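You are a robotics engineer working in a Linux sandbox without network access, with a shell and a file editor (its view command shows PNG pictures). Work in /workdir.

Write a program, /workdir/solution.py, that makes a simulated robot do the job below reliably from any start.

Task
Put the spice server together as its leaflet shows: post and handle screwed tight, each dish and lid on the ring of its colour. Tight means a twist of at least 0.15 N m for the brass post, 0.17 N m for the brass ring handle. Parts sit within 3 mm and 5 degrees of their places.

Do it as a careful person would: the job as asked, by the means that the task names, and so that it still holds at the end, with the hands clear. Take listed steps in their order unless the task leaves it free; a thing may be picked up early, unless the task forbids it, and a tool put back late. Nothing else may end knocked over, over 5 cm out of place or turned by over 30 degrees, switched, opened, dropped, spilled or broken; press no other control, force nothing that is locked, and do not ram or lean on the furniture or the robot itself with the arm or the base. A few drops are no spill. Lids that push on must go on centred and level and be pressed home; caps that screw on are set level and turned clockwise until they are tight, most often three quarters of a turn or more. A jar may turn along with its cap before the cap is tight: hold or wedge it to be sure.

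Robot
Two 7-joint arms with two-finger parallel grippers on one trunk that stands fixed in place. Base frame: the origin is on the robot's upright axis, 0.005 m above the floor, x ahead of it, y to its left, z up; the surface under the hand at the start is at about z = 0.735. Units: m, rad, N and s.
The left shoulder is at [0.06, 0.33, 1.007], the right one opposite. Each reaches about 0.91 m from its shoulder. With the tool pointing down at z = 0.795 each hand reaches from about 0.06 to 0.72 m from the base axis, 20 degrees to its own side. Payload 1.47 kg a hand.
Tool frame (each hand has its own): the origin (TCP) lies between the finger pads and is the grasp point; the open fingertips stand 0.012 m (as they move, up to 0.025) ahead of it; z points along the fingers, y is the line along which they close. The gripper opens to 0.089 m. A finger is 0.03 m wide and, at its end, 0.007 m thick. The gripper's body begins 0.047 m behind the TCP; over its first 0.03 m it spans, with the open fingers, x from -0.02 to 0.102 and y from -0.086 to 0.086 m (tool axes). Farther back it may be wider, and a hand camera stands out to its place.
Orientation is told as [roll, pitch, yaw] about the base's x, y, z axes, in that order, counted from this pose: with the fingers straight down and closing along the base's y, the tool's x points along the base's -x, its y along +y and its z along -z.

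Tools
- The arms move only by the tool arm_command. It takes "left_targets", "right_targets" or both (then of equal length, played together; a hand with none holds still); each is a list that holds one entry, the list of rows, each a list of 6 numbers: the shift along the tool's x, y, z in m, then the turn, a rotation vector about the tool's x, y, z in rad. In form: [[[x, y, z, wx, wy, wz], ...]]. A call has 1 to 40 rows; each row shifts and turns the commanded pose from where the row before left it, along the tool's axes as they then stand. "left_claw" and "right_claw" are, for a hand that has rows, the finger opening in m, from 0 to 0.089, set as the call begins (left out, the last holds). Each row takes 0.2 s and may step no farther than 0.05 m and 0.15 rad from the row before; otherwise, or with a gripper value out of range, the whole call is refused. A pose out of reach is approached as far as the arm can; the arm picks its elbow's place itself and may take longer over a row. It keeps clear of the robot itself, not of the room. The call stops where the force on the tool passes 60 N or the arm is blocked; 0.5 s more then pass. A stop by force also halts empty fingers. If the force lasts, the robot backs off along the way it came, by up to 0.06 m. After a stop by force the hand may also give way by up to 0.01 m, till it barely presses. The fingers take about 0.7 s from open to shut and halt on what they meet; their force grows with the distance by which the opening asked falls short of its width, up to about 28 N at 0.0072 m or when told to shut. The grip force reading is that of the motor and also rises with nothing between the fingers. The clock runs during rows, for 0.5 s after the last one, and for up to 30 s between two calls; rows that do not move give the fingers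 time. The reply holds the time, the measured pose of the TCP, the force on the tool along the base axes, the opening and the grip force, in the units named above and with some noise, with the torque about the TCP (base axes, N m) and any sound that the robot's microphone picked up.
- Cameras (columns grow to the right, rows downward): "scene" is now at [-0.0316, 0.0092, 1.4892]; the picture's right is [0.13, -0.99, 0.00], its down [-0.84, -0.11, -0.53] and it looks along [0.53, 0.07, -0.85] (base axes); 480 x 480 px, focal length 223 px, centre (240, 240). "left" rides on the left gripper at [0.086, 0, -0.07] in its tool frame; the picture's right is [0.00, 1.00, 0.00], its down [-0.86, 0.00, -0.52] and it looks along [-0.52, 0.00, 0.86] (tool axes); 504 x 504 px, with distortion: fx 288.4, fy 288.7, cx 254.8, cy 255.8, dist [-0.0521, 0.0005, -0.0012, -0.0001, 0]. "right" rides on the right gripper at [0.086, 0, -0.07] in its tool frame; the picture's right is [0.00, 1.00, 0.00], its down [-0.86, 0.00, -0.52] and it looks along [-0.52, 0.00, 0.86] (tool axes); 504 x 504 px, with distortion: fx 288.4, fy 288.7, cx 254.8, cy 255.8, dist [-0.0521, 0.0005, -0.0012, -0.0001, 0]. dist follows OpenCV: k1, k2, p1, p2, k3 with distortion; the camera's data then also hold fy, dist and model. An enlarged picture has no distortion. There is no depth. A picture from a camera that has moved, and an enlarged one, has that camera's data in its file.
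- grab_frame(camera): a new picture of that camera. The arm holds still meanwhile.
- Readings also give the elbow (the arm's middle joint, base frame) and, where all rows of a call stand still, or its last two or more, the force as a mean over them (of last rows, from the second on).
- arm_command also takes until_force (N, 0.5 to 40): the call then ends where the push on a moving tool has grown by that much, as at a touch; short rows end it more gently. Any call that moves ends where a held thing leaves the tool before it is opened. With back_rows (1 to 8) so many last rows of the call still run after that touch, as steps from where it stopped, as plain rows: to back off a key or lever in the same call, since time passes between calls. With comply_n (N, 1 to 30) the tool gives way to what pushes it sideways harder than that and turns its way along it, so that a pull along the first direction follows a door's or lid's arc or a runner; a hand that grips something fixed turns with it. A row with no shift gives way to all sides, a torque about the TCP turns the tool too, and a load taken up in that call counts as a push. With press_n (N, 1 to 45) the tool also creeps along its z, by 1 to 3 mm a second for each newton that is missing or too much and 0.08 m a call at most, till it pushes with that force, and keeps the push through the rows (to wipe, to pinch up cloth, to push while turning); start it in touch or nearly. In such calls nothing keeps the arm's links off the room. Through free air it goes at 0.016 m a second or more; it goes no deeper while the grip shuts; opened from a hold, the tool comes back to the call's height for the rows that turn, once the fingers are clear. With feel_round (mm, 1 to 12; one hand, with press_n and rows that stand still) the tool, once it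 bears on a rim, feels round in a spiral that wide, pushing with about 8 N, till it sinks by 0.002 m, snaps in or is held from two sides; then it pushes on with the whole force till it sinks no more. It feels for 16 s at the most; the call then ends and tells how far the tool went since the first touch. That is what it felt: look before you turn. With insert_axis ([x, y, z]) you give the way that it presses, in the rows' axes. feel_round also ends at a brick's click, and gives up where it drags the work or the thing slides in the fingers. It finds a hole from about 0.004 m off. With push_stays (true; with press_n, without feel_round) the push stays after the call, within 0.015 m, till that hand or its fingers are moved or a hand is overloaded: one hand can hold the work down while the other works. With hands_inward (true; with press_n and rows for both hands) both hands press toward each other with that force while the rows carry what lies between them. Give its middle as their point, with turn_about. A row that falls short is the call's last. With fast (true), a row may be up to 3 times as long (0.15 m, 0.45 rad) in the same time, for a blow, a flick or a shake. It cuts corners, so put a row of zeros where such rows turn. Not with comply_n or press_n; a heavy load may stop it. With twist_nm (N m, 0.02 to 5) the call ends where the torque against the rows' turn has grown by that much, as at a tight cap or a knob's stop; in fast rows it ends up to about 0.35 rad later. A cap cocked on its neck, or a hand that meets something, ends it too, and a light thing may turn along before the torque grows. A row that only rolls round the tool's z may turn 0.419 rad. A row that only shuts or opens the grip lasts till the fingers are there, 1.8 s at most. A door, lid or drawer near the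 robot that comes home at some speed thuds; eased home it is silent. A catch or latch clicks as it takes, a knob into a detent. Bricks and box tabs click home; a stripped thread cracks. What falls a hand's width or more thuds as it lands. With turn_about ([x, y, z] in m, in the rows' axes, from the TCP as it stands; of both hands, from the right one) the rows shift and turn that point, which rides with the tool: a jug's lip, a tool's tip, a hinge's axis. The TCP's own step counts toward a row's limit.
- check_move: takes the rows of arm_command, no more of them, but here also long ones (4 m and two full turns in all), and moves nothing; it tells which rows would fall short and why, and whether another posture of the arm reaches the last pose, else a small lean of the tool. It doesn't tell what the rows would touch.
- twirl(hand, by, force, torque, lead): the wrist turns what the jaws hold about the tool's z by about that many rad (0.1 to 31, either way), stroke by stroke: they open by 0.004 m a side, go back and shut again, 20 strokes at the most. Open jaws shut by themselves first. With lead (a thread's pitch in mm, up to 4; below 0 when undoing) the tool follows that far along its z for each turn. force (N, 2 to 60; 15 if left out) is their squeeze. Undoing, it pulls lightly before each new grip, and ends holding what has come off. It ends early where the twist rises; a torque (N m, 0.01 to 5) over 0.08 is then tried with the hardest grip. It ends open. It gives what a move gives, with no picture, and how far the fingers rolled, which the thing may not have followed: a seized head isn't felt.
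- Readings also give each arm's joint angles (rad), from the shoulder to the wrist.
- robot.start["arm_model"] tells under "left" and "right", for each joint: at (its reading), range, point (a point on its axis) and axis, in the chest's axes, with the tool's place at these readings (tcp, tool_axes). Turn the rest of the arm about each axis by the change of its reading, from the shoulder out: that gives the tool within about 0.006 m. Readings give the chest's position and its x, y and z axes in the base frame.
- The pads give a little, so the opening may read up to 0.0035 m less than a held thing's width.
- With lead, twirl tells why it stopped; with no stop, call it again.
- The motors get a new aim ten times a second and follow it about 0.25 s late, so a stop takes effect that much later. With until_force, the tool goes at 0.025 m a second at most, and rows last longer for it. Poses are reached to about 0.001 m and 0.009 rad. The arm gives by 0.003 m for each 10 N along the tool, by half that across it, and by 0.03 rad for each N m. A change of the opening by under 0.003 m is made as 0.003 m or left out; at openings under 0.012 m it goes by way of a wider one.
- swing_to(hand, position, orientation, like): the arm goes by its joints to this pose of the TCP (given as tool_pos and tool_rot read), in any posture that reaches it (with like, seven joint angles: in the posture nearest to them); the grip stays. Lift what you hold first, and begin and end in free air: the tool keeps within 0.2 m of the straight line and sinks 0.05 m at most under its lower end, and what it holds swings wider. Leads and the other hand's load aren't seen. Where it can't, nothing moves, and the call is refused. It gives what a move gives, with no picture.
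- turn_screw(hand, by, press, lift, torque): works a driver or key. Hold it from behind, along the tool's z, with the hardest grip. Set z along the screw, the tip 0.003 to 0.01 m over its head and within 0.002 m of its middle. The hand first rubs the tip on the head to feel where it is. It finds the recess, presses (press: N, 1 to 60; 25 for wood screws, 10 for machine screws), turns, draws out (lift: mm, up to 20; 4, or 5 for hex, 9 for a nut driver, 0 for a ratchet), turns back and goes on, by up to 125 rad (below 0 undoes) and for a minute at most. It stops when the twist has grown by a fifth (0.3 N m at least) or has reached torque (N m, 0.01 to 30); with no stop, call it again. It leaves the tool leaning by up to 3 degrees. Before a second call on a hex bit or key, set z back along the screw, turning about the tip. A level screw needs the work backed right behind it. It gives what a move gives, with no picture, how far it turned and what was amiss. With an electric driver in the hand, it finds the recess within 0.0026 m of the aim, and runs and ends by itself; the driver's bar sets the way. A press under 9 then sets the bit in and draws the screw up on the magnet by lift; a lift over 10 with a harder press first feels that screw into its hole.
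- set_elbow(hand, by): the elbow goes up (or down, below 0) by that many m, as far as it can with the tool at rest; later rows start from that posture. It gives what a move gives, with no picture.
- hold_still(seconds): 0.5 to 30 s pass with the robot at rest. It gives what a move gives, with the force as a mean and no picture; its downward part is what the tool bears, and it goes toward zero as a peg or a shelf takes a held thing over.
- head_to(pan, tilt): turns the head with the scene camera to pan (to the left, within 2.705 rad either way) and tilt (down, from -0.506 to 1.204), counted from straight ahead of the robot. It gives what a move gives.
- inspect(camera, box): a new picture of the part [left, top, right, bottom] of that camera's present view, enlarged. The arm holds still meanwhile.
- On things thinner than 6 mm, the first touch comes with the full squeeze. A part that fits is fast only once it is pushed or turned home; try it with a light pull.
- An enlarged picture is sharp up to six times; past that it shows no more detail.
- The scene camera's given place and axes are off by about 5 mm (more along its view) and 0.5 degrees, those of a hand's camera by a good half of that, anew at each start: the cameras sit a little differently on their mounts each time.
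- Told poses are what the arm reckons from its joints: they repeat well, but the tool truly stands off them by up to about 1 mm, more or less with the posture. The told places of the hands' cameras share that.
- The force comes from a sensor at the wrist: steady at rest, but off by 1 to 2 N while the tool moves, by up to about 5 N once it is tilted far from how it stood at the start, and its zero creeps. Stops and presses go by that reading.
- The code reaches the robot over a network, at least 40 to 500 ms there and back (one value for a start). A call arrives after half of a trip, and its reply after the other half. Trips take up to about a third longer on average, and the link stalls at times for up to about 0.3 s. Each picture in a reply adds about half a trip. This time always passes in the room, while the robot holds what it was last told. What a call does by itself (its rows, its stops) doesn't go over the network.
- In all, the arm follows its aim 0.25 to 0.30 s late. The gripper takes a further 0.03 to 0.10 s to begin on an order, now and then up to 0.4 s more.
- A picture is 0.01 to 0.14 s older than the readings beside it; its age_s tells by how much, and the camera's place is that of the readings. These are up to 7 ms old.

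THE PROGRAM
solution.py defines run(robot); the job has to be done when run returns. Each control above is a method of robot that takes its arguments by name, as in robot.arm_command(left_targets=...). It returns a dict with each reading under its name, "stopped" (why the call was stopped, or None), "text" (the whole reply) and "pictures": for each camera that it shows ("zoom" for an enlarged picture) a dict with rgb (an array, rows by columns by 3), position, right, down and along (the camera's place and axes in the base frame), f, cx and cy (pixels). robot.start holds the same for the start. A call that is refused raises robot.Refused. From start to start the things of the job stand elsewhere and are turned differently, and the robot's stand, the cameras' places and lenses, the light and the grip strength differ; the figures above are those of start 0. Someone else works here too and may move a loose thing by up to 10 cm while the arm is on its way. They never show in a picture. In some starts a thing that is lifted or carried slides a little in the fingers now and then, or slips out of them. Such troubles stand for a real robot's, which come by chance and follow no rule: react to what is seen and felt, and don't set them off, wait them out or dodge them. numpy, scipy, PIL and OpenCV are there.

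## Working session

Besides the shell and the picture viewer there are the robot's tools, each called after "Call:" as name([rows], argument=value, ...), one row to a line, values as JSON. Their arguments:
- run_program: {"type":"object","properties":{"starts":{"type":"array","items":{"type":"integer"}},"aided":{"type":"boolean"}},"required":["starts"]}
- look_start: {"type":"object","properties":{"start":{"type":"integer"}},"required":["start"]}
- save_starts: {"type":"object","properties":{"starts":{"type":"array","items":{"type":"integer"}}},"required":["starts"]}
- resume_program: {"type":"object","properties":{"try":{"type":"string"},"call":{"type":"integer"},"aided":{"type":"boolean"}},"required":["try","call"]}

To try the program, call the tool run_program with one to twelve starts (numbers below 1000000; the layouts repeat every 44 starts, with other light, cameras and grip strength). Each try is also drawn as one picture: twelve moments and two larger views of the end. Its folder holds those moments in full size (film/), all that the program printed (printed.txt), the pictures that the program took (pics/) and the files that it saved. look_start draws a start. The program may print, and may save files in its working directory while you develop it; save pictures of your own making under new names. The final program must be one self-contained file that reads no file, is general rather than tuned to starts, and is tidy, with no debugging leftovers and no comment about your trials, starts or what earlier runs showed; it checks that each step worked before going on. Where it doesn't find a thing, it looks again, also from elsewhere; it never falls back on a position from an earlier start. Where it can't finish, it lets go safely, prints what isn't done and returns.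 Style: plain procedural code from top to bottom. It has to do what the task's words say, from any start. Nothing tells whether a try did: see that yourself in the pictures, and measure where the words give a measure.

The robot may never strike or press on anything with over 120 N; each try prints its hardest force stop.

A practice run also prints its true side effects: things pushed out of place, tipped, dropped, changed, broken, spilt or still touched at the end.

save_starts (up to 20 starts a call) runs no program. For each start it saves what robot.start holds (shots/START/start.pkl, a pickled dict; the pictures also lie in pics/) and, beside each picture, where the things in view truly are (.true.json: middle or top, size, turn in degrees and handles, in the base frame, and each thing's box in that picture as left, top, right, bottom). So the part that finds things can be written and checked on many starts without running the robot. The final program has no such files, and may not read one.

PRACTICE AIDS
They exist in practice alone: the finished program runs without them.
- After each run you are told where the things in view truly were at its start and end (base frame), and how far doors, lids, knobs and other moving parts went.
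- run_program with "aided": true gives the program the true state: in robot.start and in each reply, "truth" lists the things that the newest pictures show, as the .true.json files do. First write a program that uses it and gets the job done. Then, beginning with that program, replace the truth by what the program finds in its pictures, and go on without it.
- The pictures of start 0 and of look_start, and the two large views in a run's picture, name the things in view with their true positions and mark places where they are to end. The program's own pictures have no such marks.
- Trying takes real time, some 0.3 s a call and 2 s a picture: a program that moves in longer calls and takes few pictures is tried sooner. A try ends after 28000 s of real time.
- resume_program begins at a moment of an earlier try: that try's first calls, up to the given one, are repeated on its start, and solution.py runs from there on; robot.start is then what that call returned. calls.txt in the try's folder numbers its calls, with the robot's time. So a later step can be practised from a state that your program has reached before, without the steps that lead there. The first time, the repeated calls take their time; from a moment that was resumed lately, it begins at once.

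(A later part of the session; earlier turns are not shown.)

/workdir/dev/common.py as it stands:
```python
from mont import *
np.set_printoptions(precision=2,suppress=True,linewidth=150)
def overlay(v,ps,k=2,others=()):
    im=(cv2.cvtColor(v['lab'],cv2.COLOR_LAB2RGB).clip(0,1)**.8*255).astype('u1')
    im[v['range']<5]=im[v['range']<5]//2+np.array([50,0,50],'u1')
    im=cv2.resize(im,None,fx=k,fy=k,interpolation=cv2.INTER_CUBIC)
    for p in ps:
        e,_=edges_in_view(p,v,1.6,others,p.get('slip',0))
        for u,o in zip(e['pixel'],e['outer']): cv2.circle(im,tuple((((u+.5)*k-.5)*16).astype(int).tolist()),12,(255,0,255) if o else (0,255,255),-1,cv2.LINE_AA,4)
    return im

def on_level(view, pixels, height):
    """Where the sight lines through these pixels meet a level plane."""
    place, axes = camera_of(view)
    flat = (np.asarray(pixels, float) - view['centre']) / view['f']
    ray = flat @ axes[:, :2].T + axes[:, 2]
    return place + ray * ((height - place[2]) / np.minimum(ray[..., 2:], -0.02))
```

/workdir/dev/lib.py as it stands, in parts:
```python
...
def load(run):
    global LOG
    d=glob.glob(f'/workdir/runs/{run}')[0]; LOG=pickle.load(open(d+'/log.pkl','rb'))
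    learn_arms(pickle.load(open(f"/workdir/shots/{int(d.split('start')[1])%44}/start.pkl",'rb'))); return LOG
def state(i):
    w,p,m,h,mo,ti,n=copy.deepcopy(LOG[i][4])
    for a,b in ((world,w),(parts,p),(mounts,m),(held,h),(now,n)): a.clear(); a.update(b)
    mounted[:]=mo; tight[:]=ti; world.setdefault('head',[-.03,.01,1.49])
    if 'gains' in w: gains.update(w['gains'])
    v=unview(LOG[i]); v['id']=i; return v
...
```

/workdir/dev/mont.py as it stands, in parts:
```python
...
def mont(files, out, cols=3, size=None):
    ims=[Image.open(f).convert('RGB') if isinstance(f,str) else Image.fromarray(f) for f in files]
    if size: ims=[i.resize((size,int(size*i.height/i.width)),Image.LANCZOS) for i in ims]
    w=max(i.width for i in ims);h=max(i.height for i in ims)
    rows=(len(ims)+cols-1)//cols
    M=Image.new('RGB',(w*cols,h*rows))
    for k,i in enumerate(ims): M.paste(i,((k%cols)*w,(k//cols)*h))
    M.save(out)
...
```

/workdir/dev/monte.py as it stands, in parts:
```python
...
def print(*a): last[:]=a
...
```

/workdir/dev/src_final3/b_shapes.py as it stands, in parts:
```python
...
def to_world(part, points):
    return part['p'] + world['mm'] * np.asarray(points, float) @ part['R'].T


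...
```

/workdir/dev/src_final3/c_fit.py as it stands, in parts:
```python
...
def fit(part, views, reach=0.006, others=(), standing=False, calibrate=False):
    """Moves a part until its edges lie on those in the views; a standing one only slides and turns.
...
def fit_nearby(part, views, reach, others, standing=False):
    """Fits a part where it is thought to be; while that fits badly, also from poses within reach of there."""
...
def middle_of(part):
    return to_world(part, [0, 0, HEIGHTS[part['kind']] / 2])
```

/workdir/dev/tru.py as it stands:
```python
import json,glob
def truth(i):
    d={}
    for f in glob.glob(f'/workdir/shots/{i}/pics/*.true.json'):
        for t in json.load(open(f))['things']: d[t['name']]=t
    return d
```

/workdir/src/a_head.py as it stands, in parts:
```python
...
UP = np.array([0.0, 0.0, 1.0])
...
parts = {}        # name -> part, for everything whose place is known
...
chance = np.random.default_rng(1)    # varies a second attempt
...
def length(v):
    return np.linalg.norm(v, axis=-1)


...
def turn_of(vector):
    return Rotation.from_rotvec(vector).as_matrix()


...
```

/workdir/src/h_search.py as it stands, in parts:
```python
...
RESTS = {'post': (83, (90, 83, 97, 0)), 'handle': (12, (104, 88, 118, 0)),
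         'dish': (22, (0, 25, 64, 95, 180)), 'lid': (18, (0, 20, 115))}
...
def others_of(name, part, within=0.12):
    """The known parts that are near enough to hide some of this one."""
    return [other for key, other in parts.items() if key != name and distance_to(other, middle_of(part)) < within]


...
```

```bash
cd /workdir && ls runs/051_start5046 && cat dev/lg.sh && sh dev/lg.sh 051_start5046 handle 60 | cut -c1-200
```

```text
calls.txt
film
film.png
log.pkl
log.txt
pics
printed.txt
solution.py
# lg.sh run from-pattern count
sed -n "/$2/,\$p" runs/$1*/log.txt | grep -v "${4:-closer}" | head -$3 | sed -e "s/stopped in row \([0-9]*\) ([a-z]* hand): /STOP\1 /; s/the commanded pose is now the measured one//; s/'twist_nm'/tw/; s/'press_n'/pr/; s/the torque against the turn//" | tr -s ' ' | cut -c1-170
survey 60.8 ss:0.00 bd:0.52 bl:0.61 gd:0.57 gl:0.77 yd:0.62 yl:0.70 hh:0.37 pp:0.68
post 60.8
 plan post right 1.04 -65.0 (25, 39)
 plan post None -1.96 None None
 refit post 1.0 1.0 0.98 1.0 [-0.1 0.6 -0.5] 0.3 53
 refit post 1.0 1.0 0.98 1.0 [ 0. -0. -0.1] 0.0 53
 refit post 1.0 1.0 0.98 1.0 [-0.3 0.2 -1.2] 0.1 54
 refit post 1.0 1.0 0.98 2.0 [ 0.1 -0.1 0.2] 0.1 54
 down False [-0.2 0.7 0.1] False [0.2 0.5 0. ] 1.6
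 refit post 0.99 0.99 0.99 0.81 [-0.4 0.6 -1.1] 0.2 55
REFUSED right [ 0.91 0.76 0.08 1.3 0.25 1.22 -2.08] [0.38 0.84 0. 1.24 1.09 1.54 1.03]
GLIDE [2.5202597e-08] 0.20485683094640764 0.007900913748650125 0.10151583573516644
GLIDED [[ 0.01 0. -0.01 -0. 0.01 0.01 0. ]]
 refit stand 0.85 0.87 0.88 2.32 [-0.1 1.5 0. ] 0.0 58
 refit post 0.94 0.91 0.99 2.16 [-0.1 0.6 -0.3] 0.4 58
 line up [ 0.7 -0.9 44.5] 0.5
 refit stand 0.84 0.86 0.89 2.34 [-0.3 -0.4 0. ] 0.0 61
 refit post 0.89 0.88 0.97 2.15 [-0.2 -0.6 0.1] 0.2 61
 line up [-0.5 -0.1 -0.5] 0.4
 lowered [-0.4 -0. 6.2] True
 refit stand 0.83 0.86 0.89 2.31 [-0.5 0. 0. ] 0.2 64
 refit post 0.84 0.83 0.96 2.15 [-0. 0.1 -0.1] 0.2 64
 seated [ 0.1 -0. 6.1] 0.2
 strokes left 4.9 0.0 31.364331139853835
 refit post 0.78 0.77 0.96 1.0 [-0.3 -1.4 1.1] 1.0 65
 turn 4.61 {tw: 0.07} None [ 0.04 0. -0.01] [1.1 0.5 2.7] 0.0248 [533.4 110.8 879.8] -2.424 [ 1. -0.3 -1.1]
 turned 26.75 4.616 0.01
 turn -4.71 {} None [ 0.02 -0.01 -0.01] [-0.1 -0.2 -0.3] 0.0451 [532.7 110.8 879.1] 2.157 [ 1.2 -0.2 -1.2]
 turn 4.71 {tw: 0.07} None [ 0.06 0. -0.02] [-0.6 1.4 0.1] 0.0248 [533. 111.6 878.3] -2.414 [ 1. -0.1 -1.2]
 turned 22.04 4.707 0.0
 turn -4.71 {} None [ 0.03 0.02 -0.01] [ 0.2 -0.1 -0.2] 0.0451 [533.4 111.8 877.9] 2.145 [ 1. -0.4 -0.9]
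 turn 4.71 {tw: 0.07} None [ 0.02 -0.02 0. ] [0.6 0.8 2.9] 0.0248 [533.6 110.4 877.8] -2.419 [ 1. -0.5 -1. ]
 turned 17.33 4.71 0.01
 turn -4.71 {} None [-0.02 -0.02 -0.01] [-0.1 0.2 0.1] 0.0451 [533.7 111.2 877.6] 2.152 [ 0.6 -0.2 -1. ]
 turn 4.72 {tw: 0.07} None [-0.01 -0.01 -0.02] [-0.2 -0.1 0.1] 0.0248 [532.1 111. 876.4] -2.423 [ 0.7 0.1 -0.9]
 turned 12.61 4.724 0.0
 turn -4.71 {} None [ 0.01 0. -0.02] [-0.1 0.1 -0.4] 0.0451 [532.1 111. 875.6] 2.15 [ 0.7 0.2 -0.8]
 turn 4.7 {tw: 0.07} None [-0.01 -0.06 -0.01] [0.1 0.6 3.1] 0.0248 [534.2 110.6 876.4] -2.414 [ 0.7 0.2 -0.6]
 turned 7.9 4.71 0.0
 refit post 0.89 0.89 0.95 3.0 [ 0.4 1.5 -1.3] 0.8 68
 screwed [0.1 0.1 1.4]
 pin right -1.7048225518748632 0.01808327916057651 [-0.36 0.62 -0.7 ] [ 0.5 -0.87 0. ]
 pinned [ 0.3 -0.6 0.4] [0.1, 0.7, 11.5] None
 refit post 0.75 0.75 0.92 1.0 [-0.5 0.2 0.9] 0.9 69
 turn 4.71 {tw: 0.07} None [ 0.26 -0.02 0. ] [1.5 1.8 2.2] 0.0248 [534.7 111.3 874.5] -2.41 [-0.1 -0.5 11.7]
 turned 3.19 4.705 0.02
 turn -4.71 {} None [-0.03 -0.03 -0.01] [-0.2 0.3 -0.1] 0.0451 [533.2 110.2 873.7] 2.155 [-0.1 -0.4 11.8]
 turn 4.71 {tw: 0.07} STOP17 the torque grew by the amount asked; [-0.02 -0.06 -0.11] [1.3 1.2 0.3] 0.0248 [532.7 111.1 874.1] 0.014 [-0.1 0.7 11.4]
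 turned 0.99 2.203 0.07
 turn -2.09 {} None [ 0.01 -0.07 -0.02] [-0.5 0. -0.2] 0.0451 [532.3 110.8 874.4] 2.054 [ 0. 0.7 11.5]
 turn 0.6 {tw: 0.22} STOP9 the torque grew by the amount asked; [-0.01 -0.05 -0.01] [ 1. 0.4 -0.1] 0.0248 [533.2 111.6 873.5] 1.944 [-0.3 0.8 11.6]
 turn 0.01 {} None [-0.04 -0.06 -0.03] [0.9 0.7 0. ] 0.0248 [533.2 111.6 873.5] 1.944 [-0.2 0.7 11.6]
 turn 0.01 {} None [-0.02 -0.03 0.2 ] [0.8 0.1 0. ] 0.0248 [533.2 111.6 873.5] 1.943 [-0.3 0.6 11.5]
 turned -0.51 0.106 0.22
 refit post 0.89 0.89 0.94 3.0 [ 0.4 -0.4 -0.9] 1.0 72
 screwed [ 0. -0. 0.]
survey 456.9 ss:0.00 bd:0.44 bl:0.56 gd:0.52 gl:0.74 yd:0.58 yl:0.62 hh:0.38 pp:[ 0. -0. 0.]0.2
handle 456.9
 plan handle left 3.81 78.0 (37, 51)
 plan handle None 0.81 None None
```

```bash
cd /workdir && sed -n '/^handle 456/,$p' runs/051_start5046/log.txt | tr -s ' ' | cut -c1-170 | head -50; grep "closer handle" runs/051_start5046/log.txt | head -8 | cut -c1-150
```

```text
handle 456.9
 plan handle left 3.81 78.0 (37, 51)
 plan handle None 0.81 None None
 refit handle 0.63 0.63 0.91 1.0 [ 0.1 0.8 -2.3] 31.8 82
 refit handle 0.77 0.76 0.95 1.0 [-2. -1.6 2. ] 20.6 82
 refit handle 0.79 0.76 0.96 1.0 [ 0.8 0.8 -1.6] 2.4 83
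 refit handle 0.78 0.77 0.93 2.0 [0.2 0.2 0.3] 1.1 83
 down True [ 0.1 -1.6 -0.7] True [-0.1 0.4 0.6] -13.0
 width 0.0127 0.03743331392751632 joints allow a turn about the tool's z of: [2.269, -4.887]
chest position: [-0.0, -0.0001, 1.0071]
chest axes: [[1.0, 0.0, 0.0001], [0.0, 1.0, 0.0], [-0.0001, 0.0, 1.0]]
head pan, tilt: [0.222, 0.939]
Looking again: the handle is not in the fingers as it should be.
survey 510.2 ss:0.00 bd:0.44 bl:0.57 gd:0.50 gl:0.75 yd:0.57 yl:0.62 hh:0.35 pp:[ 0. -0. 0.]0.2
handle 510.2
 plan handle left 3.84 78.0 (37, 51)
 plan handle None 0.84 None None
 refit handle 0.63 0.6 0.92 1.0 [ 3.6 2.8 -3.3] 18.1 93
 refit handle 0.62 0.6 0.91 1.0 [ 0.1 0.1 -0.1] 0.5 93
Looking again: the handle is not where it was.
 closer handle [ 485. -127. 748.] 105 0.36 0.36 0.61 0.59 0.91 3.0 True 105
 closer handle [ 485. -127. 748.] 104 0.36 0.36 0.61 0.58 0.91 3.0 True 105
 closer handle [597. 147. 778.] 106 0.32 0.28 0.4 0.38 0.93 1.93 False 102
 closer handle [ 485. -127. 751.] 92 0.3 0.31 0.5 0.47 0.91 3.0 True 105
 closer handle [ 485. -126. 751.] 92 0.31 0.31 0.49 0.47 0.91 3.0 True 105
 closer handle [ 485. -125. 753.] 114 0.28 0.28 0.46 0.42 0.88 3.0 True 105
 closer handle [ 487. -127. 751.] 101 0.29 0.3 0.53 0.52 0.89 3.0 True 105
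 closer handle [ 680. -155. 751.] 116 0.22 0.16 0.25 0.26 0.88 3.0 True 105
 closer handle [724. 444. 757.] 122 0.23 0.28 0.45 0.43 0.99 2.88 True 114
 closer handle [722. 451. 756.] 114 0.25 0.26 0.39 0.38 1.0 2.67 True 114
 closer handle [582. 153. 787.] 110 0.29 0.31 0.44 0.42 0.94 2.66 True 102
 closer handle [584. 149. 784.] 106 0.31 0.32 0.43 0.37 0.97 2.69 True 102
 closer handle [ 480. -132. 767.] 4 0.21 0.23 0.4 0.34 0.85 3.0 True 105
 closer handle [ 478. -131. 765.] 3 0.22 0.23 0.41 0.39 0.86 3.0 True 105
 closer handle [569. 145. 804.] 5 0.21 0.21 0.32 0.29 0.87 2.5 True 102
 closer handle [ 487. -128. 748.] 104 0.39 0.45 0.79 0.78 0.92 7.0 True 121
 closer handle [ 487. -129. 748.] 104 0.38 0.38 0.65 0.63 0.91 7.0 True 121
 closer handle [585. 149. 783.] 105 0.3 0.3 0.43 0.41 0.97 5.38 True 121
 closer handle [ 486. -128. 748.] 103 0.3 0.36 0.6 0.61 0.92 7.0 True 121
 closer handle [ 488. -121. 755.] 86 0.21 0.2 0.36 0.35 0.8 7.0 True 121
 closer handle [ 485. -128. 752.] 99 0.27 0.31 0.5 0.51 0.89 7.0 True 121
 closer handle [ 487. -128. 748.] 104 0.35 0.45 0.8 0.79 0.92 7.0 True 121
 closer handle [585. 152. 785.] 114 0.2 0.27 0.39 0.39 0.94 4.87 True 121
 closer handle [582. 154. 787.] 110 0.29 0.29 0.45 0.44 0.93 5.91 True 121
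 closer handle [ 482. -131. 766.] 2 0.2 0.2 0.38 0.36 0.81 6.94 True 121
 closer handle [ 482. -131. 766.] 1 0.19 0.2 0.37 0.34 0.81 6.96 True 121
survey 669.2 ss:0.00 bd:0.41 bl:0.53 gd:0.53 gl:0.64 yd:0.52 yl:0.58 hh:0.45 pp:[ 0. -0. 0.]0.2
handle 669.2
 plan handle right 4.93 -78.0 (37, 51)
 plan handle None 1.93 None None
    closer handle [352. 227. 760.] 113 0.22 0.23 0.37 0.37 0.73 3.0 True 28
    closer handle [ 484. -122.  748.] 104 0.37 0.36 0.6 0.59 0.91 3.0 True 22
    closer handle [ 484. -122.  748.] 104 0.37 0.36 0.6 0.59 0.91 3.0 True 22
    closer handle [302. 233. 754.] 102 0.19 0.19 0.3 0.32 0.74 3.0 True 28
    closer handle [305. 241. 753.] 104 0.2 0.22 0.39 0.39 0.73 3.0 True 28
    closer handle [347. 211. 769.] 79 0.24 0.24 0.37 0.37 0.76 3.0 True 28
    closer handle [ 484. -122.  749.] 103 0.31 0.36 0.58 0.57 0.92 3.0 True 22
    closer handle [ 489. -117.  750.] 99 0.24 0.28 0.4 0.39 0.89 3.0 True 22
```

```bash
cd /workdir && grep -n "RESTS\s*=" -A3 src/*.py | cut -c1-200; grep -n "HEIGHTS\s*=" src/*.py | cut -c1-200; cat > dev/t8.py <<'EOF'
exec(open('/workdir/dev/lib.py').read())
load('051_start5046')
for i in (82,83,93,122):
    v=state(i); part=parts['handle']
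    print(i, np.round(part['p']*1e3), np.round(part['R'][:,2],2))
    ring=to_world(part, RESTS['handle'][0]*UP)
    for a in np.arange(-6,6)*30:
        t0=time.time()
        turn=turn_of(np.radians(a)*UP)
        f=fit(dict(part,p=ring+turn@(part['p']-ring),R=turn@part['R']),[v],0.004,others_of('handle',part))
        print('  ',a,*np.round([f['score'],f['match'],f['coat']],2),np.round(f['p']*1e3),np.round(f['R'][:,2],2),round(time.time()-t0,2))
EOF
python3 dev/t8.py
```

```text
src/h_search.py:4:RESTS = {'post': (83, (90, 83, 97, 0)), 'handle': (12, (104, 88, 118, 0)),
src/h_search.py-5-         'dish': (22, (0, 25, 64, 95, 180)), 'lid': (18, (0, 20, 115))}
src/h_search.py-6-SURE = 0.48    # a part that looks this much like itself needs no further search
src/h_search.py-7-
src/b_shapes.py:51:HEIGHTS = {'stand': 34, 'post': 107, 'handle': 50, 'dish': 32, 'lid': 54}
82 [ 503. -107.  757.] [-0.75 -0.61 -0.27]
   -180 0.34 0.32 0.94 [ 496. -113.  743.] [ 0.7   0.71 -0.08] 0.06
   -150 0.33 0.34 0.88 [ 495. -117.  747.] [ 0.49  0.86 -0.17] 0.08
   -120 0.42 0.41 0.87 [ 477. -137.  775.] [ 0.2   0.86 -0.46] 0.1
   -90 0.34 0.32 0.87 [526. -98. 736.] [-0.87  0.47 -0.14] 0.1
   -60 0.32 0.33 0.9 [ 502. -111.  756.] [-0.95  0.22 -0.21] 0.09
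   -30 0.36 0.36 0.95 [ 500. -109.  755.] [-0.88 -0.47  0.02] 0.09
   0 0.6 0.58 0.94 [ 502. -107.  756.] [-0.7  -0.65 -0.28] 0.08
   30 0.48 0.46 0.91 [ 504. -103.  752.] [-0.55 -0.83 -0.1 ] 0.06
   60 0.36 0.33 0.91 [509. -88. 745.] [ 0.02 -0.91 -0.42] 0.07
   90 0.32 0.31 0.89 [504. -90. 741.] [ 0.75 -0.47 -0.46] 0.19
   120 0.24 0.28 0.95 [ 492. -100.  750.] [ 0.7  -0.7  -0.15] 0.1
   150 0.35 0.35 0.89 [ 471. -131.  774.] [ 0.9   0.22 -0.38] 0.09
83 [ 500. -108.  757.] [-0.65 -0.71 -0.27]
   -180 0.44 0.41 0.94 [ 493. -119.  752.] [ 0.51  0.84 -0.17] 0.08
   -150 0.47 0.39 0.94 [ 472. -140.  769.] [ 0.35  0.9  -0.27] 0.1
   -120 0.41 0.41 0.95 [522. -99. 738.] [-0.02  0.95 -0.3 ] 0.13
   -90 0.34 0.33 0.95 [ 515. -107.  749.] [-0.86  0.47 -0.21] 0.1
   -60 0.44 0.39 0.96 [ 505. -108.  754.] [-0.98 -0.13 -0.17] 0.08
   -30 0.46 0.45 0.95 [ 504. -105.  754.] [-0.78 -0.6  -0.16] 0.09
   0 0.78 0.75 0.96 [ 501. -107.  756.] [-0.66 -0.71 -0.26] 0.04
   30 0.54 0.49 0.96 [ 505. -103.  753.] [-0.57 -0.82 -0.1 ] 0.08
   60 0.38 0.37 0.93 [504. -87. 748.] [ 0.33 -0.84 -0.43] 0.1
   90 0.42 0.42 0.95 [ 497. -105.  756.] [ 0.68 -0.43 -0.59] 0.12
   120 0.37 0.34 0.95 [ 496. -104.  754.] [ 0.84 -0.22 -0.5 ] 0.13
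   150 0.38 0.39 0.97 [ 472. -132.  768.] [ 0.91  0.09 -0.41] 0.18
93 [ 502. -111.  757.] [-0.73 -0.63 -0.27]
   -180 0.35 0.33 0.98 [ 494. -120.  747.] [ 0.68  0.7  -0.21] 0.07
   -150 0.32 0.33 0.97 [ 494. -125.  752.] [ 0.07  0.94 -0.33] 0.1
   -120 0.31 0.31 0.94 [ 487. -131.  758.] [-0.06  0.94 -0.33] 0.1
   -90 0.29 0.3 0.92 [ 518. -111.  746.] [-0.85  0.46 -0.24] 0.09
   -60 0.37 0.37 0.95 [ 508. -113.  752.] [-0.98  0.17 -0.06] 0.14
   -30 0.55 0.5 0.93 [ 505. -109.  753.] [-0.75 -0.64 -0.15] 0.08
   0 0.53 0.51 0.92 [ 504. -110.  754.] [-0.73 -0.64 -0.23] 0.06
   30 0.49 0.47 0.92 [ 504. -108.  753.] [-0.55 -0.83 -0.1 ] 0.08
   60 0.36 0.35 0.92 [502. -98. 751.] [ 0.09 -0.9  -0.43] 0.09
   90 0.2 0.22 0.92 [ 492. -108.  753.] [ 0.69 -0.68 -0.23] 0.09
   120 0.18 0.21 0.93 [ 488. -109.  750.] [ 0.91 -0.37 -0.21] 0.1
   150 0.34 0.32 0.94 [ 467. -134.  774.] [ 0.94  0.18 -0.3 ] 0.09
122 [ 502. -110.  756.] [-0.64 -0.73 -0.24]
   -180 0.24 0.23 0.6 [ 489. -127.  747.] [ 0.55  0.8  -0.24] 0.1
   -150 0.21 0.25 0.66 [ 492. -129.  743.] [ 0.24  0.91 -0.33] 0.11
   -120 0.22 0.27 0.64 [ 500. -129.  767.] [-0.33  0.92 -0.22] 0.17
   -90 0.2 0.21 0.77 [ 504. -125.  732.] [-0.75  0.52 -0.41] 0.16
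   -60 0.23 0.26 0.75 [ 507. -123.  740.] [-0.94 -0.04 -0.33] 0.12
   -30 0.74 0.69 0.91 [ 502. -111.  756.] [-0.59 -0.7  -0.41] 0.12
   0 0.74 0.68 0.92 [ 502. -111.  754.] [-0.59 -0.71 -0.39] 0.06
   30 0.52 0.53 0.9 [ 502. -111.  750.] [-0.53 -0.78 -0.32] 0.07
   60 0.22 0.24 0.71 [ 491. -107.  772.] [ 0.25 -0.87 -0.43] 0.1
   90 0.21 0.26 0.72 [ 490. -110.  745.] [ 0.65 -0.74 -0.17] 0.08
   120 0.17 0.21 0.67 [ 481. -116.  738.] [ 0.96 -0.23 -0.17] 0.08
   150 0.16 0.2 0.63 [ 486. -123.  766.] [ 0.85  0.45 -0.28] 0.11
```

```bash
cd /workdir && cat > dev/t8.py <<'EOF'
exec(open('/workdir/dev/lib.py').read())
load('051_start5046')
def desc(f): return (*np.round([f.get(k,0) for k in('score','match','coat')],2),np.round(f['p']*1e3,1),np.round(f['R'][:,2],2),np.round(f['R'][:,0],2))
for i in (82,83,84,93,122,123,124):
    v=state(i)
    if 'handle' in parts: print(i,v['camera'],*desc(parts['handle']))
state(124); good=parts.get('handle')
if good is None: state(123); good=parts['handle']
ims=[]
for i in (82,83,93,122):
    v=state(i)
    res=[]
    for a in np.arange(-4,5)*10:
      for r in (0.002,0.005):
        f=fit(dict(good,R=good['R']@turn_of(np.radians(a)*UP)),[v],r,others_of('handle',good)); res.append((f['match'],a,r,f))
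    res.sort(key=lambda x:-x[0])
    for m,a,r,f in res[:4]: print('  ',i,a,r,*desc(f))
    ims.append(overlay(v,[],2)); ims.append(overlay(v,[res[0][3]],2))
mont(ims[::2]+ims[1::2],'/tmp/m.png',4,330)
EOF
python3 dev/t8.py
```

```text
82 left 0.64 0.62 0.9 [ 502.8 -106.6  757. ] [-0.75 -0.61 -0.27] [ 0.65 -0.76 -0.08]
83 left 0.77 0.76 0.95 [ 500.2 -107.9  757.2] [-0.65 -0.71 -0.27] [ 0.7  -0.7   0.14]
84 left 0.78 0.77 0.93 [ 499.7 -108.2  756.8] [-0.65 -0.71 -0.27] [ 0.71 -0.7   0.12]
93 left 0.58 0.56 0.9 [ 502.3 -111.   756.7] [-0.73 -0.63 -0.27] [ 0.64 -0.76  0.02]
122 right 0.8 0.79 0.92 [ 502.3 -110.3  755.6] [-0.64 -0.73 -0.24] [ 0.74 -0.67  0.07]
123 right 0.99 0.97 0.91 [ 502.6 -109.8  755.6] [-0.63 -0.73 -0.24] [ 0.74 -0.67  0.08]
   82 10 0.005 0.76 0.76 0.94 [ 500.8 -107.4  756.7] [-0.65 -0.71 -0.27] [ 0.7  -0.7   0.14]
   82 0 0.005 0.77 0.75 0.94 [ 500.9 -107.3  756.6] [-0.65 -0.71 -0.27] [ 0.7  -0.7   0.14]
   82 0 0.002 0.62 0.62 0.91 [ 500.2 -107.   756.9] [-0.58 -0.76 -0.29] [ 0.75 -0.63  0.17]
   82 -30 0.002 0.61 0.61 0.93 [ 501.2 -106.   755.7] [-0.58 -0.78 -0.25] [ 0.79 -0.46 -0.4 ]
   83 0 0.005 0.78 0.76 0.96 [ 501.2 -107.   755.6] [-0.66 -0.71 -0.26] [ 0.71 -0.7   0.1 ]
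   83 -10 0.005 0.77 0.75 0.96 [ 501.1 -107.1  755.7] [-0.66 -0.7  -0.26] [ 0.71 -0.7   0.1 ]
   83 0 0.002 0.68 0.66 0.95 [ 501.1 -106.4  755.5] [-0.6  -0.75 -0.28] [ 0.78 -0.63  0.  ]
   83 -10 0.002 0.67 0.65 0.95 [ 501.1 -106.4  755.5] [-0.6  -0.75 -0.28] [ 0.78 -0.63  0.  ]
   93 0 0.002 0.97 0.97 0.95 [ 502.4 -110.1  754.9] [-0.64 -0.73 -0.23] [ 0.74 -0.67  0.07]
   93 10 0.002 0.97 0.97 0.94 [ 502.4 -110.1  754.9] [-0.64 -0.73 -0.23] [ 0.74 -0.67  0.07]
   93 -10 0.002 0.97 0.97 0.94 [ 502.4 -110.1  754.9] [-0.64 -0.73 -0.23] [ 0.74 -0.67  0.07]
   93 -20 0.002 0.74 0.69 0.92 [ 501.4 -110.9  756.3] [-0.62 -0.72 -0.32] [ 0.78 -0.6  -0.16]
   122 -20 0.005 0.99 0.99 0.91 [ 502.6 -109.9  754.8] [-0.63 -0.73 -0.24] [ 0.74 -0.67  0.08]
   122 20 0.005 0.99 0.99 0.91 [ 502.6 -109.9  754.8] [-0.63 -0.73 -0.24] [ 0.74 -0.67  0.08]
   122 20 0.002 0.99 0.99 0.92 [ 502.6 -109.9  754.8] [-0.63 -0.73 -0.24] [ 0.74 -0.67  0.08]
   122 10 0.002 0.99 0.99 0.91 [ 502.6 -109.9  754.7] [-0.63 -0.73 -0.24] [ 0.74 -0.67  0.08]
```

View /tmp/m.png

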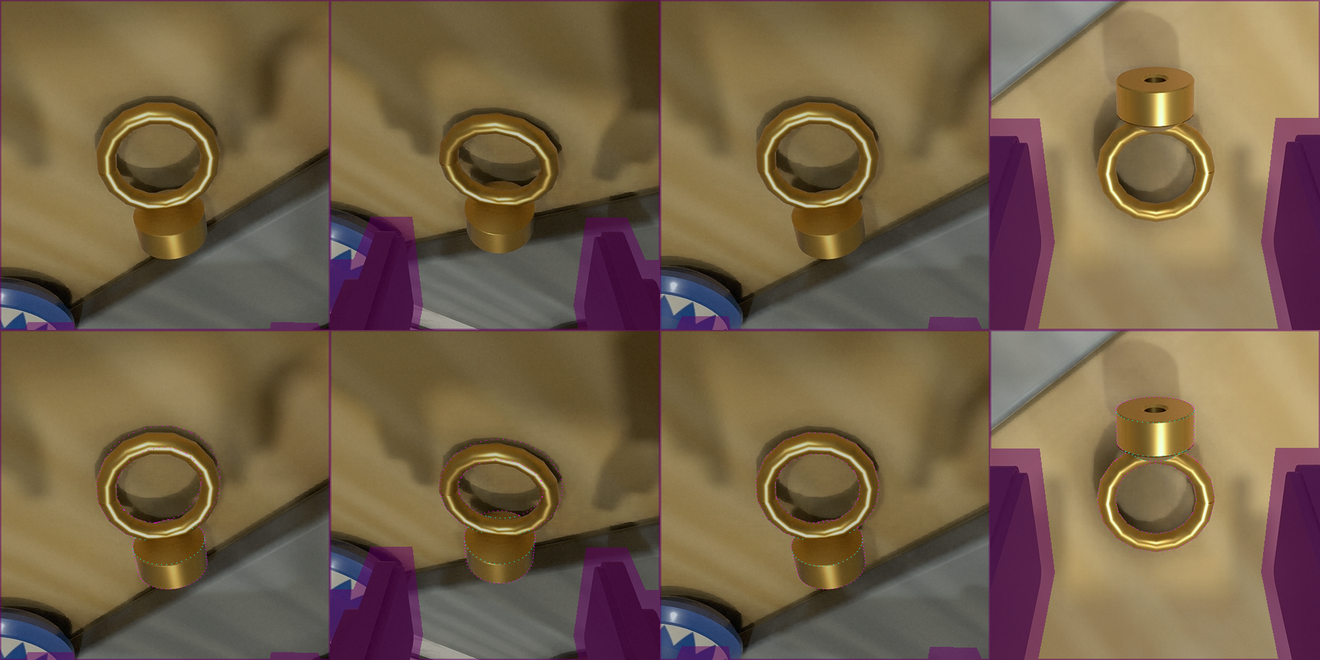

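```bash
cd /workdir && cat > dev/t9.py <<'EOF'
exec(open('/workdir/dev/lib.py').read())
def nearby(part, views, reach, others, jolts, enough, about_best):
    best = fit(part, views, 0.002, others, False); n=1
    for k,jolt in enumerate(jolts):
        if best['match'] > (enough if jolt else 0.88): break
        base = best if about_best and k%2 and k>1 else part
        r = 0.004 if about_best and k%2 and k>1 else reach
        middle=middle_of(base)
        shift = 0.4 * r * jolt * chance.normal(size=3)
        turn = turn_of(0.08 * jolt * chance.normal(size=3))
        found = fit(dict(base, p=middle + shift + turn @ (base['p'] - middle), R=turn @ base['R']), views, r, others, False); n+=1
        doubt = 0.04 * jolt + 10 * length(found['p'] - best['p']) / max(found['seen'], 0.1)
        if found['match'] + found['score'] > best['match'] + best['score'] + doubt: best = found
    return best,n
J=(0,1,1,1,1,1,1,2,2,2); J2=(0,)+(1,)*12+(2,)*7
POL=[(J,.76,0),(J,.88,0),(J2,.88,0),(J2,.88,1)]
for d in sorted(glob.glob('/workdir/runs/'+sys.argv[1])):
    try: lines=open(d+'/log.txt').read().split('\n')
    except: continue
    ids=[]
    for a,b in zip(lines,lines[1:]):
        m=re.match(r'\s*refit (handle|post) .* (\d+)$',b)
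        if m and not re.match(r'\s*(refit|down|strokes|pinned|turned|lowered)',a): ids.append((m[1],int(m[2])))
    load(d.split('/')[-1])
    for name,i in ids:
        v=state(i)
        if name not in parts: continue
        part=parts[name]; o=others_of(name,part); out=[]
        if fit(part,[v],0.002,o)['match']>0.88: continue
        for pol in POL:
            rs=[nearby(part,[v],0.008,o,*pol) for _ in range(4)]
            out.append(' '.join('%.2f'%r[0]['match'] for r in rs)+' (%d)'%np.mean([r[1] for r in rs]))
        print(d[-13:],name,i,' | '.join(out),flush=True)
EOF
(timeout 500 python3 dev/t9.py '05[01]*' > /tmp/a.txt 2>&1 &  timeout 500 python3 dev/t9.py '04[78]*' > /tmp/b.txt 2>&1; wait); cat /tmp/a.txt /tmp/b.txt
```

```text
050_start4870 handle 97 0.81 0.81 0.81 0.81 (2) | 0.81 0.81 0.81 0.81 (11) | 0.81 0.81 0.81 0.81 (21) | 0.81 0.81 0.81 0.81 (21)
050_start4870 handle 107 0.96 0.96 0.73 0.96 (5) | 0.97 0.96 0.96 0.73 (8) | 0.96 0.96 0.96 0.96 (8) | 0.96 0.97 0.96 0.96 (8)
051_start4870 handle 94 0.97 0.97 0.97 0.97 (2) | 0.97 0.97 0.97 0.97 (2) | 0.97 0.97 0.97 0.97 (2) | 0.97 0.97 0.97 0.97 (2)
051_start4943 post 41 0.85 0.85 0.85 0.85 (2) | 0.85 0.85 0.85 0.85 (11) | 0.88 0.85 0.85 0.85 (21) | 0.88 0.85 0.85 0.85 (21)
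051_start4987 post 59 0.08 0.08 0.08 0.08 (11) | 0.17 0.08 0.08 0.08 (11) | 0.08 0.18 0.08 0.08 (21) | 0.08 0.08 0.08 0.08 (21)
051_start5046 handle 82 0.63 0.63 0.63 0.63 (11) | 0.63 0.63 0.63 0.63 (11) | 0.63 0.63 0.69 0.63 (21) | 0.63 0.63 0.63 0.63 (21)
051_start5046 handle 93 0.60 0.60 0.60 0.60 (11) | 0.60 0.60 0.60 0.60 (11) | 0.60 0.60 0.65 0.60 (21) | 0.75 0.63 0.66 0.74 (21)
048_start4432 post 44 0.99 0.99 0.99 0.99 (2) | 0.99 0.99 0.99 0.99 (2) | 0.99 0.99 0.99 0.99 (2) | 0.99 0.99 0.99 0.99 (2)
```

```bash
cd /workdir && cat > dev/t8.py <<'EOF'
exec(open('/workdir/dev/lib.py').read())
def desc(f): return (*np.round([f.get(k,0) for k in('score','match','coat')],2),np.round(f['p']*1e3,1),np.round(f['R'][:,2],2),np.round(f['R'][:,0],2))
for run,ids in (('051_start5046',(82,93)),('050_start4870',(97,107))):
  load(run)
  for i in ids:
    v=state(i); part=parts['handle']; o=others_of('handle',part); middle=middle_of(part)
    print(run,i,*desc(part))
    for cap in (100,None):
      w=dict(v)
      if cap is None:
        k=cv2.getStructuringElement(cv2.MORPH_ELLIPSE,(13,13))
        w['lab']=v['lab'].copy(); w['lab'][...,0]=cv2.morphologyEx(v['lab'][...,0],cv2.MORPH_OPEN,k)
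      for r in (0.002,0.004,0.008):
        res=[]
        for _ in range(24):
            shift=0.0025*chance.normal(size=3); turn=turn_of(0.08*chance.normal(size=3))
            res.append(fit(dict(part,p=middle+shift+turn@(part['p']-middle),R=turn@part['R']),[w],r,o))
        res.sort(key=lambda f:-f['match'])
        print('  ',cap,r,np.round([f['match'] for f in res[:12]],2),*desc(res[0])[3:5])
EOF
python3 dev/t8.py
```

```text
051_start5046 82 0.64 0.62 0.9 [ 502.8 -106.6  757. ] [-0.75 -0.61 -0.27] [ 0.65 -0.76 -0.08]
   100 0.002 [0.96 0.66 0.6  0.59 0.58 0.58 0.58 0.57 0.57 0.57 0.53 0.53] [ 502.4 -105.6  754.8] [-0.65 -0.73 -0.23]
   100 0.004 [0.6  0.59 0.59 0.59 0.58 0.58 0.58 0.57 0.57 0.57 0.57 0.57] [ 501.3 -107.3  756.4] [-0.7  -0.66 -0.28]
   100 0.008 [0.75 0.63 0.61 0.61 0.61 0.6  0.6  0.59 0.59 0.58 0.58 0.57] [ 500.8 -107.4  756.7] [-0.65 -0.71 -0.27]
   None 0.002 [0.76 0.64 0.61 0.59 0.58 0.58 0.57 0.53 0.52 0.49 0.49 0.48] [ 500.9 -107.4  756.7] [-0.65 -0.71 -0.27]
   None 0.004 [0.61 0.58 0.57 0.57 0.57 0.57 0.57 0.56 0.55 0.55 0.55 0.55] [ 500.9 -107.8  756.8] [-0.69 -0.67 -0.28]
   None 0.008 [0.78 0.75 0.62 0.59 0.59 0.59 0.58 0.57 0.57 0.57 0.56 0.56] [ 500.9 -107.3  756.6] [-0.65 -0.71 -0.27]
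051_start5046 93 0.58 0.56 0.9 [ 502.3 -111.   756.7] [-0.73 -0.63 -0.27] [ 0.64 -0.76  0.02]
   100 0.002 [0.71 0.65 0.62 0.62 0.62 0.61 0.61 0.61 0.6  0.58 0.55 0.53] [ 501.6 -110.8  756.2] [-0.62 -0.72 -0.32]
   100 0.004 [0.75 0.62 0.61 0.61 0.61 0.6  0.6  0.6  0.59 0.56 0.53 0.52] [ 501.  -111.4  756.6] [-0.64 -0.72 -0.28]
   100 0.008 [0.64 0.63 0.62 0.61 0.61 0.61 0.61 0.6  0.6  0.6  0.59 0.59] [ 503.4 -110.   754.4] [-0.69 -0.68 -0.24]
   None 0.002 [0.77 0.76 0.64 0.63 0.63 0.54 0.53 0.52 0.52 0.51 0.46 0.44] [ 500.9 -111.4  756.6] [-0.64 -0.72 -0.28]
   None 0.004 [0.65 0.64 0.64 0.62 0.61 0.61 0.6  0.6  0.59 0.53 0.53 0.52] [ 501.3 -111.4  756.5] [-0.66 -0.69 -0.31]
   None 0.008 [0.64 0.64 0.63 0.62 0.61 0.61 0.61 0.61 0.61 0.58 0.58 0.58] [ 501.3 -111.4  756.5] [-0.66 -0.69 -0.3 ]
050_start4870 97 0.65 0.67 0.88 [ 501.9 -105.9  759.7] [-0.69 -0.68 -0.26] [ 0.73 -0.62 -0.29]
   100 0.002 [0.99 0.82 0.8  0.8  0.8  0.78 0.77 0.71 0.56 0.53 0.52 0.52] [ 502.4 -105.4  755.9] [-0.64 -0.73 -0.24]
   100 0.004 [0.81 0.58 0.58 0.58 0.57 0.56 0.55 0.54 0.54 0.53 0.52 0.52] [ 502.8 -105.6  754. ] [-0.65 -0.71 -0.26]
   100 0.008 [0.58 0.58 0.52 0.51 0.51 0.5  0.5  0.49 0.49 0.49 0.49 0.48] [ 504.3 -104.5  753.3] [-0.71 -0.7  -0.1 ]
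   None 0.002 [0.82 0.81 0.8  0.7  0.6  0.57 0.56 0.55 0.55 0.53 0.53 0.52] [ 502.8 -105.6  754. ] [-0.66 -0.71 -0.26]
   None 0.004 [0.8  0.8  0.58 0.58 0.57 0.57 0.57 0.57 0.56 0.56 0.53 0.53] [ 502.9 -105.6  753.8] [-0.65 -0.71 -0.26]
   None 0.008 [0.81 0.81 0.81 0.81 0.8  0.8  0.8  0.8  0.8  0.79 0.59 0.59] [ 502.8 -105.6  753.9] [-0.65 -0.71 -0.26]
050_start4870 107 0.64 0.65 0.89 [ 501.9 -105.8  759. ] [-0.66 -0.7  -0.27] [ 0.75 -0.63 -0.2 ]
   100 0.002 [0.97 0.96 0.73 0.72 0.71 0.63 0.63 0.59 0.53 0.52 0.51 0.5 ] [ 502.  -105.7  755.4] [-0.64 -0.73 -0.23]
   100 0.004 [0.97 0.73 0.72 0.63 0.62 0.61 0.6  0.59 0.59 0.59 0.59 0.59] [ 502.  -105.7  755.4] [-0.64 -0.73 -0.23]
   100 0.008 [0.97 0.96 0.96 0.75 0.74 0.74 0.74 0.73 0.73 0.73 0.73 0.73] [ 502.  -105.7  755.4] [-0.64 -0.73 -0.23]
   None 0.002 [0.93 0.93 0.93 0.93 0.74 0.73 0.72 0.7  0.61 0.58 0.58 0.57] [ 502.  -105.7  755.4] [-0.64 -0.73 -0.23]
   None 0.004 [0.94 0.72 0.71 0.71 0.7  0.7  0.7  0.69 0.67 0.62 0.62 0.61] [ 502.  -105.6  755.4] [-0.64 -0.73 -0.23]
   None 0.008 [0.94 0.94 0.94 0.94 0.94 0.94 0.94 0.93 0.93 0.93 0.93 0.93] [ 502.  -105.6  755.4] [-0.64 -0.73 -0.23]
```

```bash
cd /workdir && cat > dev/t8.py <<'EOF'
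exec(open('/workdir/dev/lib.py').read())
for run,ids in (('051_start5046',(82,83,93)),('050_start4870',(97,107))):
  load(run)
  for i in ids:
    v=state(i); part=parts['handle']; o=others_of('handle',part)
    first=fit_nearby(part,[v],0.008,o)
    print(run,i,round(first['match'],2))
    for s,a,r in ((0.001,0.05,0.001),(0.0015,0.05,0.001),(0.001,0.05,0.0015),(0.0015,0.08,0.0015)):
        out=[]; t0=time.time()
        for _ in range(8):
            best=first
            for n in range(30):
                if best['match']>0.88: break
                middle=middle_of(best); shift=s*chance.normal(size=3); turn=turn_of(a*chance.normal(size=3))
                f=fit(dict(best,p=middle+shift+turn@(best['p']-middle),R=turn@best['R']),[v],r,o)
                if f['match']+f['score']>best['match']+best['score']+0.04: best=f
            out.append('%.2f(%d)'%(best['match'],n))
        print('  ',s,a,r,*out,round((time.time()-t0)/8,1))
EOF
python3 dev/t8.py
```

```text
051_start5046 82 0.63
   0.001 0.05 0.001 0.75(29) 0.76(29) 0.78(29) 0.98(12) 0.96(13) 0.65(29) 0.65(29) 0.97(25) 1.3
   0.0015 0.05 0.001 0.96(6) 0.96(11) 0.97(17) 0.96(13) 0.97(24) 0.96(20) 0.98(20) 0.97(9) 0.9
   0.001 0.05 0.0015 0.97(29) 0.97(11) 0.65(29) 0.97(13) 0.97(12) 0.65(29) 0.97(16) 0.65(29) 1.1
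   0.0015 0.08 0.0015 0.96(5) 0.96(7) 0.97(3) 0.97(11) 0.97(8) 0.96(16) 0.76(29) 0.76(29) 0.9
051_start5046 83 0.76
   0.001 0.05 0.001 0.90(12) 0.91(23) 0.91(1) 0.91(3) 0.91(5) 0.92(9) 0.91(2) 0.91(2) 0.4
   0.0015 0.05 0.001 0.91(7) 0.92(3) 0.91(1) 0.91(11) 0.91(12) 0.91(1) 0.91(14) 0.91(12) 0.5
   0.001 0.05 0.0015 0.90(2) 0.92(7) 0.91(7) 0.91(3) 0.91(8) 0.91(1) 0.92(3) 0.92(1) 0.2
   0.0015 0.08 0.0015 0.91(13) 0.91(14) 0.90(8) 0.92(4) 0.91(11) 0.92(19) 0.91(11) 0.92(9) 0.7
051_start5046 93 0.6
   0.001 0.05 0.001 0.97(1) 0.97(3) 0.97(2) 0.97(13) 0.97(16) 0.97(1) 0.97(23) 0.97(2) 0.4
   0.0015 0.05 0.001 0.97(8) 0.97(5) 0.97(8) 0.97(15) 0.97(4) 0.97(6) 0.97(4) 0.96(2) 0.4
   0.001 0.05 0.0015 0.97(12) 0.97(23) 0.97(9) 0.63(29) 0.97(29) 0.97(11) 0.97(25) 0.97(25) 1.0
   0.0015 0.08 0.0015 0.97(12) 0.76(29) 0.97(8) 0.97(20) 0.77(29) 0.97(11) 0.97(14) 0.97(24) 1.1
050_start4870 97 0.81
   0.001 0.05 0.001 0.99(12) 0.98(17) 0.98(2) 0.98(4) 0.99(4) 0.98(2) 0.98(2) 0.99(5) 0.3
   0.0015 0.05 0.001 0.99(2) 0.99(21) 0.99(14) 0.99(3) 0.99(2) 0.98(5) 0.99(6) 0.99(9) 0.4
   0.001 0.05 0.0015 0.98(8) 0.98(5) 0.98(4) 0.98(10) 0.81(29) 0.98(3) 0.98(6) 0.98(1) 0.4
   0.0015 0.08 0.0015 0.98(17) 0.98(23) 0.98(9) 0.99(7) 0.97(2) 0.98(9) 0.98(5) 0.99(1) 0.5
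050_start4870 107 0.73
   0.001 0.05 0.001 0.96(1) 0.96(2) 0.96(14) 0.96(3) 0.97(27) 0.96(1) 0.97(17) 0.74(29) 0.5
   0.0015 0.05 0.001 0.96(7) 0.96(8) 0.97(7) 0.97(22) 0.96(1) 0.96(15) 0.96(12) 0.96(11) 0.5
   0.001 0.05 0.0015 0.97(4) 0.96(18) 0.96(8) 0.97(13) 0.96(1) 0.96(6) 0.96(7) 0.96(11) 0.4
   0.0015 0.08 0.0015 0.96(26) 0.96(9) 0.96(2) 0.97(27) 0.96(4) 0.96(3) 0.96(10) 0.96(7) 0.6
```

```bash
cd /workdir && grep -n "refit(" src/*.py | cut -c1-170; sed -n 75,200p src/k_carry.py
```

```text
src/i_look.py:151:def refit(name, part, views, reach, standing=False, before=()):
src/k_carry.py:32:        parts[name] = refit(name, parts[name], views[-1:], 0.008)
src/k_carry.py:33:        parts[name] = raised(refit(name, parts[name], views, 0.002), views[-1]['told'] - parts[name]['p'], 0.004)
src/k_carry.py:62:    note_grip(hand, refit(held[hand]['name'], part, [close_up(robot, hand, part)], reach))
src/k_carry.py:77:    move_stand(refit('stand', parts['stand'], views, 0.005, True, [part]))
src/k_carry.py:88:    note_grip(hand, refit(name, part, views, 0.006))
src/l_screw.py:86:    parts[name] = refit(name, parts[name], [close_up(robot, hand, parts[name])], 0.005)
src/l_screw.py:151:    parts[name] = refit(name, dict(parts[name], R=axes), tied(views, parts['stand']), 0.005)
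    name, part = held[hand]['name'], part_in(hand)
    views = [look(robot, camera, part['p'], 0.07 if camera == hand else 0.13) for camera in CAMERAS]
    move_stand(refit('stand', parts['stand'], views, 0.005, True, [part]))
    views, seat, base = tied(views, parts['stand']), seat_of(name)[0], base_of(name)
    if base != 'stand':
        seated = dict(parts[base], p=seat_of(base)[0], R=np.eye(3))
        found = fit_nearby(seated, views, 0.003, others_of(base, seated) + [part], True)
        print('    base', base, *np.round([found[k] for k in ('score', 'match', 'coat', 'seen')], 2), np.round(1e3 * (found['p'] - seated['p']), 1), looks_right(found))
        if looks_right(found) or (found['score'] > 0.45 and length(found['p'] - seated['p']) < 0.002):
            parts[base], views = found, tied(views, found)
        elif part['p'][2] - seat[2] > HOVER / 2:    # lower down, the held part may hide its base
            raise Trouble(f'the {base} is not where it was')
        seat = seat + parts[base]['p'] - seated['p']
    note_grip(hand, refit(name, part, views, 0.006))
    return seat


def hover_over(robot, hand, goals, variety):
    """Carries the held part over the easiest of its goals, and tells the part's pose there."""
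    q, cost, places, axes = plan_placing(hand, held[hand], part_in(hand)['R'], goals)
    cost = cost + 0.04 * abs(q - joints_of(hand)).sum(1) + variety * chance.random(len(q))
    if not np.isfinite(cost.min()):
        raise Trouble(f"the {held[hand]['name']} can't be set down from this grip")
    k = np.argmin(cost)
    travel(robot, hand, q[k])
    return places[k], axes[k]


def release(robot, hand):
    part, grip = part_in(hand), held.pop(hand)
    parts[grip['name']] = part
    set_fingers(robot, hand, max(grip['loose'], width_of(hand) + 0.005))
    lift(robot, hand, HOVER)


def lay_down(robot, hand):
    """Lowers the held part onto the open board with the fingers down, whichever way up it then is."""
    point = board_goals(held[hand]['name'])[0][0]
    q, strain = postures(hand, np.tile(point + 0.16 * UP, (12, 1)), spin(UP, np.arange(12) * np.pi / 6) @ FINGERS_DOWN)
    if not np.isfinite(strain.min()):
        raise Trouble('the open board is out of reach')
    travel(robot, hand, q[np.argmin(strain)])
    lower(robot, hand, point, 0.004)
    release(robot, hand)


def put_on_board(robot, hand, variety=0):
    """Sets the held part on the open board the way it rests, if the grip allows that."""
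    goals = board_goals(held[hand]['name'])
    if not np.isfinite(plan_placing(hand, held[hand], part_in(hand)['R'], goals)[1].min()):
        lay_down(robot, hand)
        return
    p, R = hover_over(robot, hand, goals, variety)
    lower(robot, hand, tool_for(held[hand], p, R)[0] - 0.007 * UP)
    release(robot, hand)


def line_up(robot, hand, height):
    """Holds the part upright over its seat, by eye; tells the seat's place."""
    for most_off, most_tilt in np.linspace((0.001, 0.025), (0.0026, 0.06), 5):
        seat, part = sight_seat(robot, hand), part_in(hand)
        off = part['p'] - seat - height * UP
        p, R = tool_for(held[hand], seat + height * UP, shortest_turn(part['R'][:, 2], UP) @ part['R'])
        print('   line up', np.round(off * 1e3, 1), round(np.degrees(tilt_of(part)), 1))
        if off[2] > 0.004:
            move_freely(robot, hand, p + off[2] * UP, R, 0.006)
            lower(robot, hand, p, 0.005)
            continue
        move_freely(robot, hand, p, R, 0.003)
        if length(off[:2]) < most_off and tilt_of(part) < most_tilt:
            return seat
    raise Trouble(f"the {held[hand]['name']} does not stay over its seat")


def put_in_seat(robot, hand, variety):
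    """Sets a threaded part on its stud with a light push, any other in its seat without one."""
    name = held[hand]['name']
    seat, entry = seat_of(name)
    hover_over(robot, hand, [(seat, 0, 0)], variety)
    deep_enough = entry - 0.002 if name in THREADS else 0.0025
    for attempt in range(4):
        seat = line_up(robot, hand, entry + 0.005)
        aim = seat + 0.0007 * UP + min(attempt + variety, 3) * 0.0005 * heading(chance.uniform(0, 2 * np.pi))
        move_freely(robot, hand, pose_of(hand)[0] + aim + (entry + 0.002) * UP - part_in(hand)['p'], step=0.002)
        lower(robot, hand, pose_of(hand)[0] + aim - part_in(hand)['p'], 0.0012)
        print('   lowered', np.round((part_in(hand)['p'] - seat) * 1e3, 1), bool(now['stopped']))
        seat = sight_seat(robot, hand)
        height = part_in(hand)['p'][2] - seat[2]
        print('   seated', np.round((part_in(hand)['p'] - seat) * 1e3, 1), round(np.degrees(tilt_of(part_in(hand))), 1))
        if height < deep_enough and tilt_of(part_in(hand)) < 0.07:
            release(robot, hand)
            mounted.append(name)
            return
        lift(robot, hand, entry + 0.006 - height)
    raise Trouble(f'the {name} does not go into its seat')


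def lay_anew(robot, name, variety, most_cost):
    """Moves a part to the open board, if that is easy enough; tells whether it was."""
    plan, _ = plan_transfer(name, board_goals(name), variety, most_cost)
    if plan:
        relaid.add(name)
        pick_up(robot, *plan)
        put_on_board(robot, plan[0], variety)
    return bool(plan)


def mount_part(robot, name, variety):
    """Brings a part to its seat. Where no one grip serves well for that, it or a neighbour goes to the board."""
    if name not in parts:
        raise Trouble(f'the {name} is not to be seen')
    plan, cost = plan_transfer(name, [(seat_of(name)[0], 0, 0)], variety)
    if not (plan and name in relaid) and lay_anew(robot, name, variety, cost - 3):
        return
    if plan:
        relaid.discard(name)
        pick_up(robot, *plan)
        put_in_seat(robot, plan[0], variety)
        return
    gaps = {key: distance_to(parts[key], outside_of(parts[name])).min() for key in undone() if key in parts}
    for neighbour in sorted((key for key in gaps if key != name and gaps[key] < 0.05), key=gaps.get):
        if lay_anew(robot, neighbour, variety, np.inf):
            return
    raise Trouble(f'there is no room to grip the {name}')
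```

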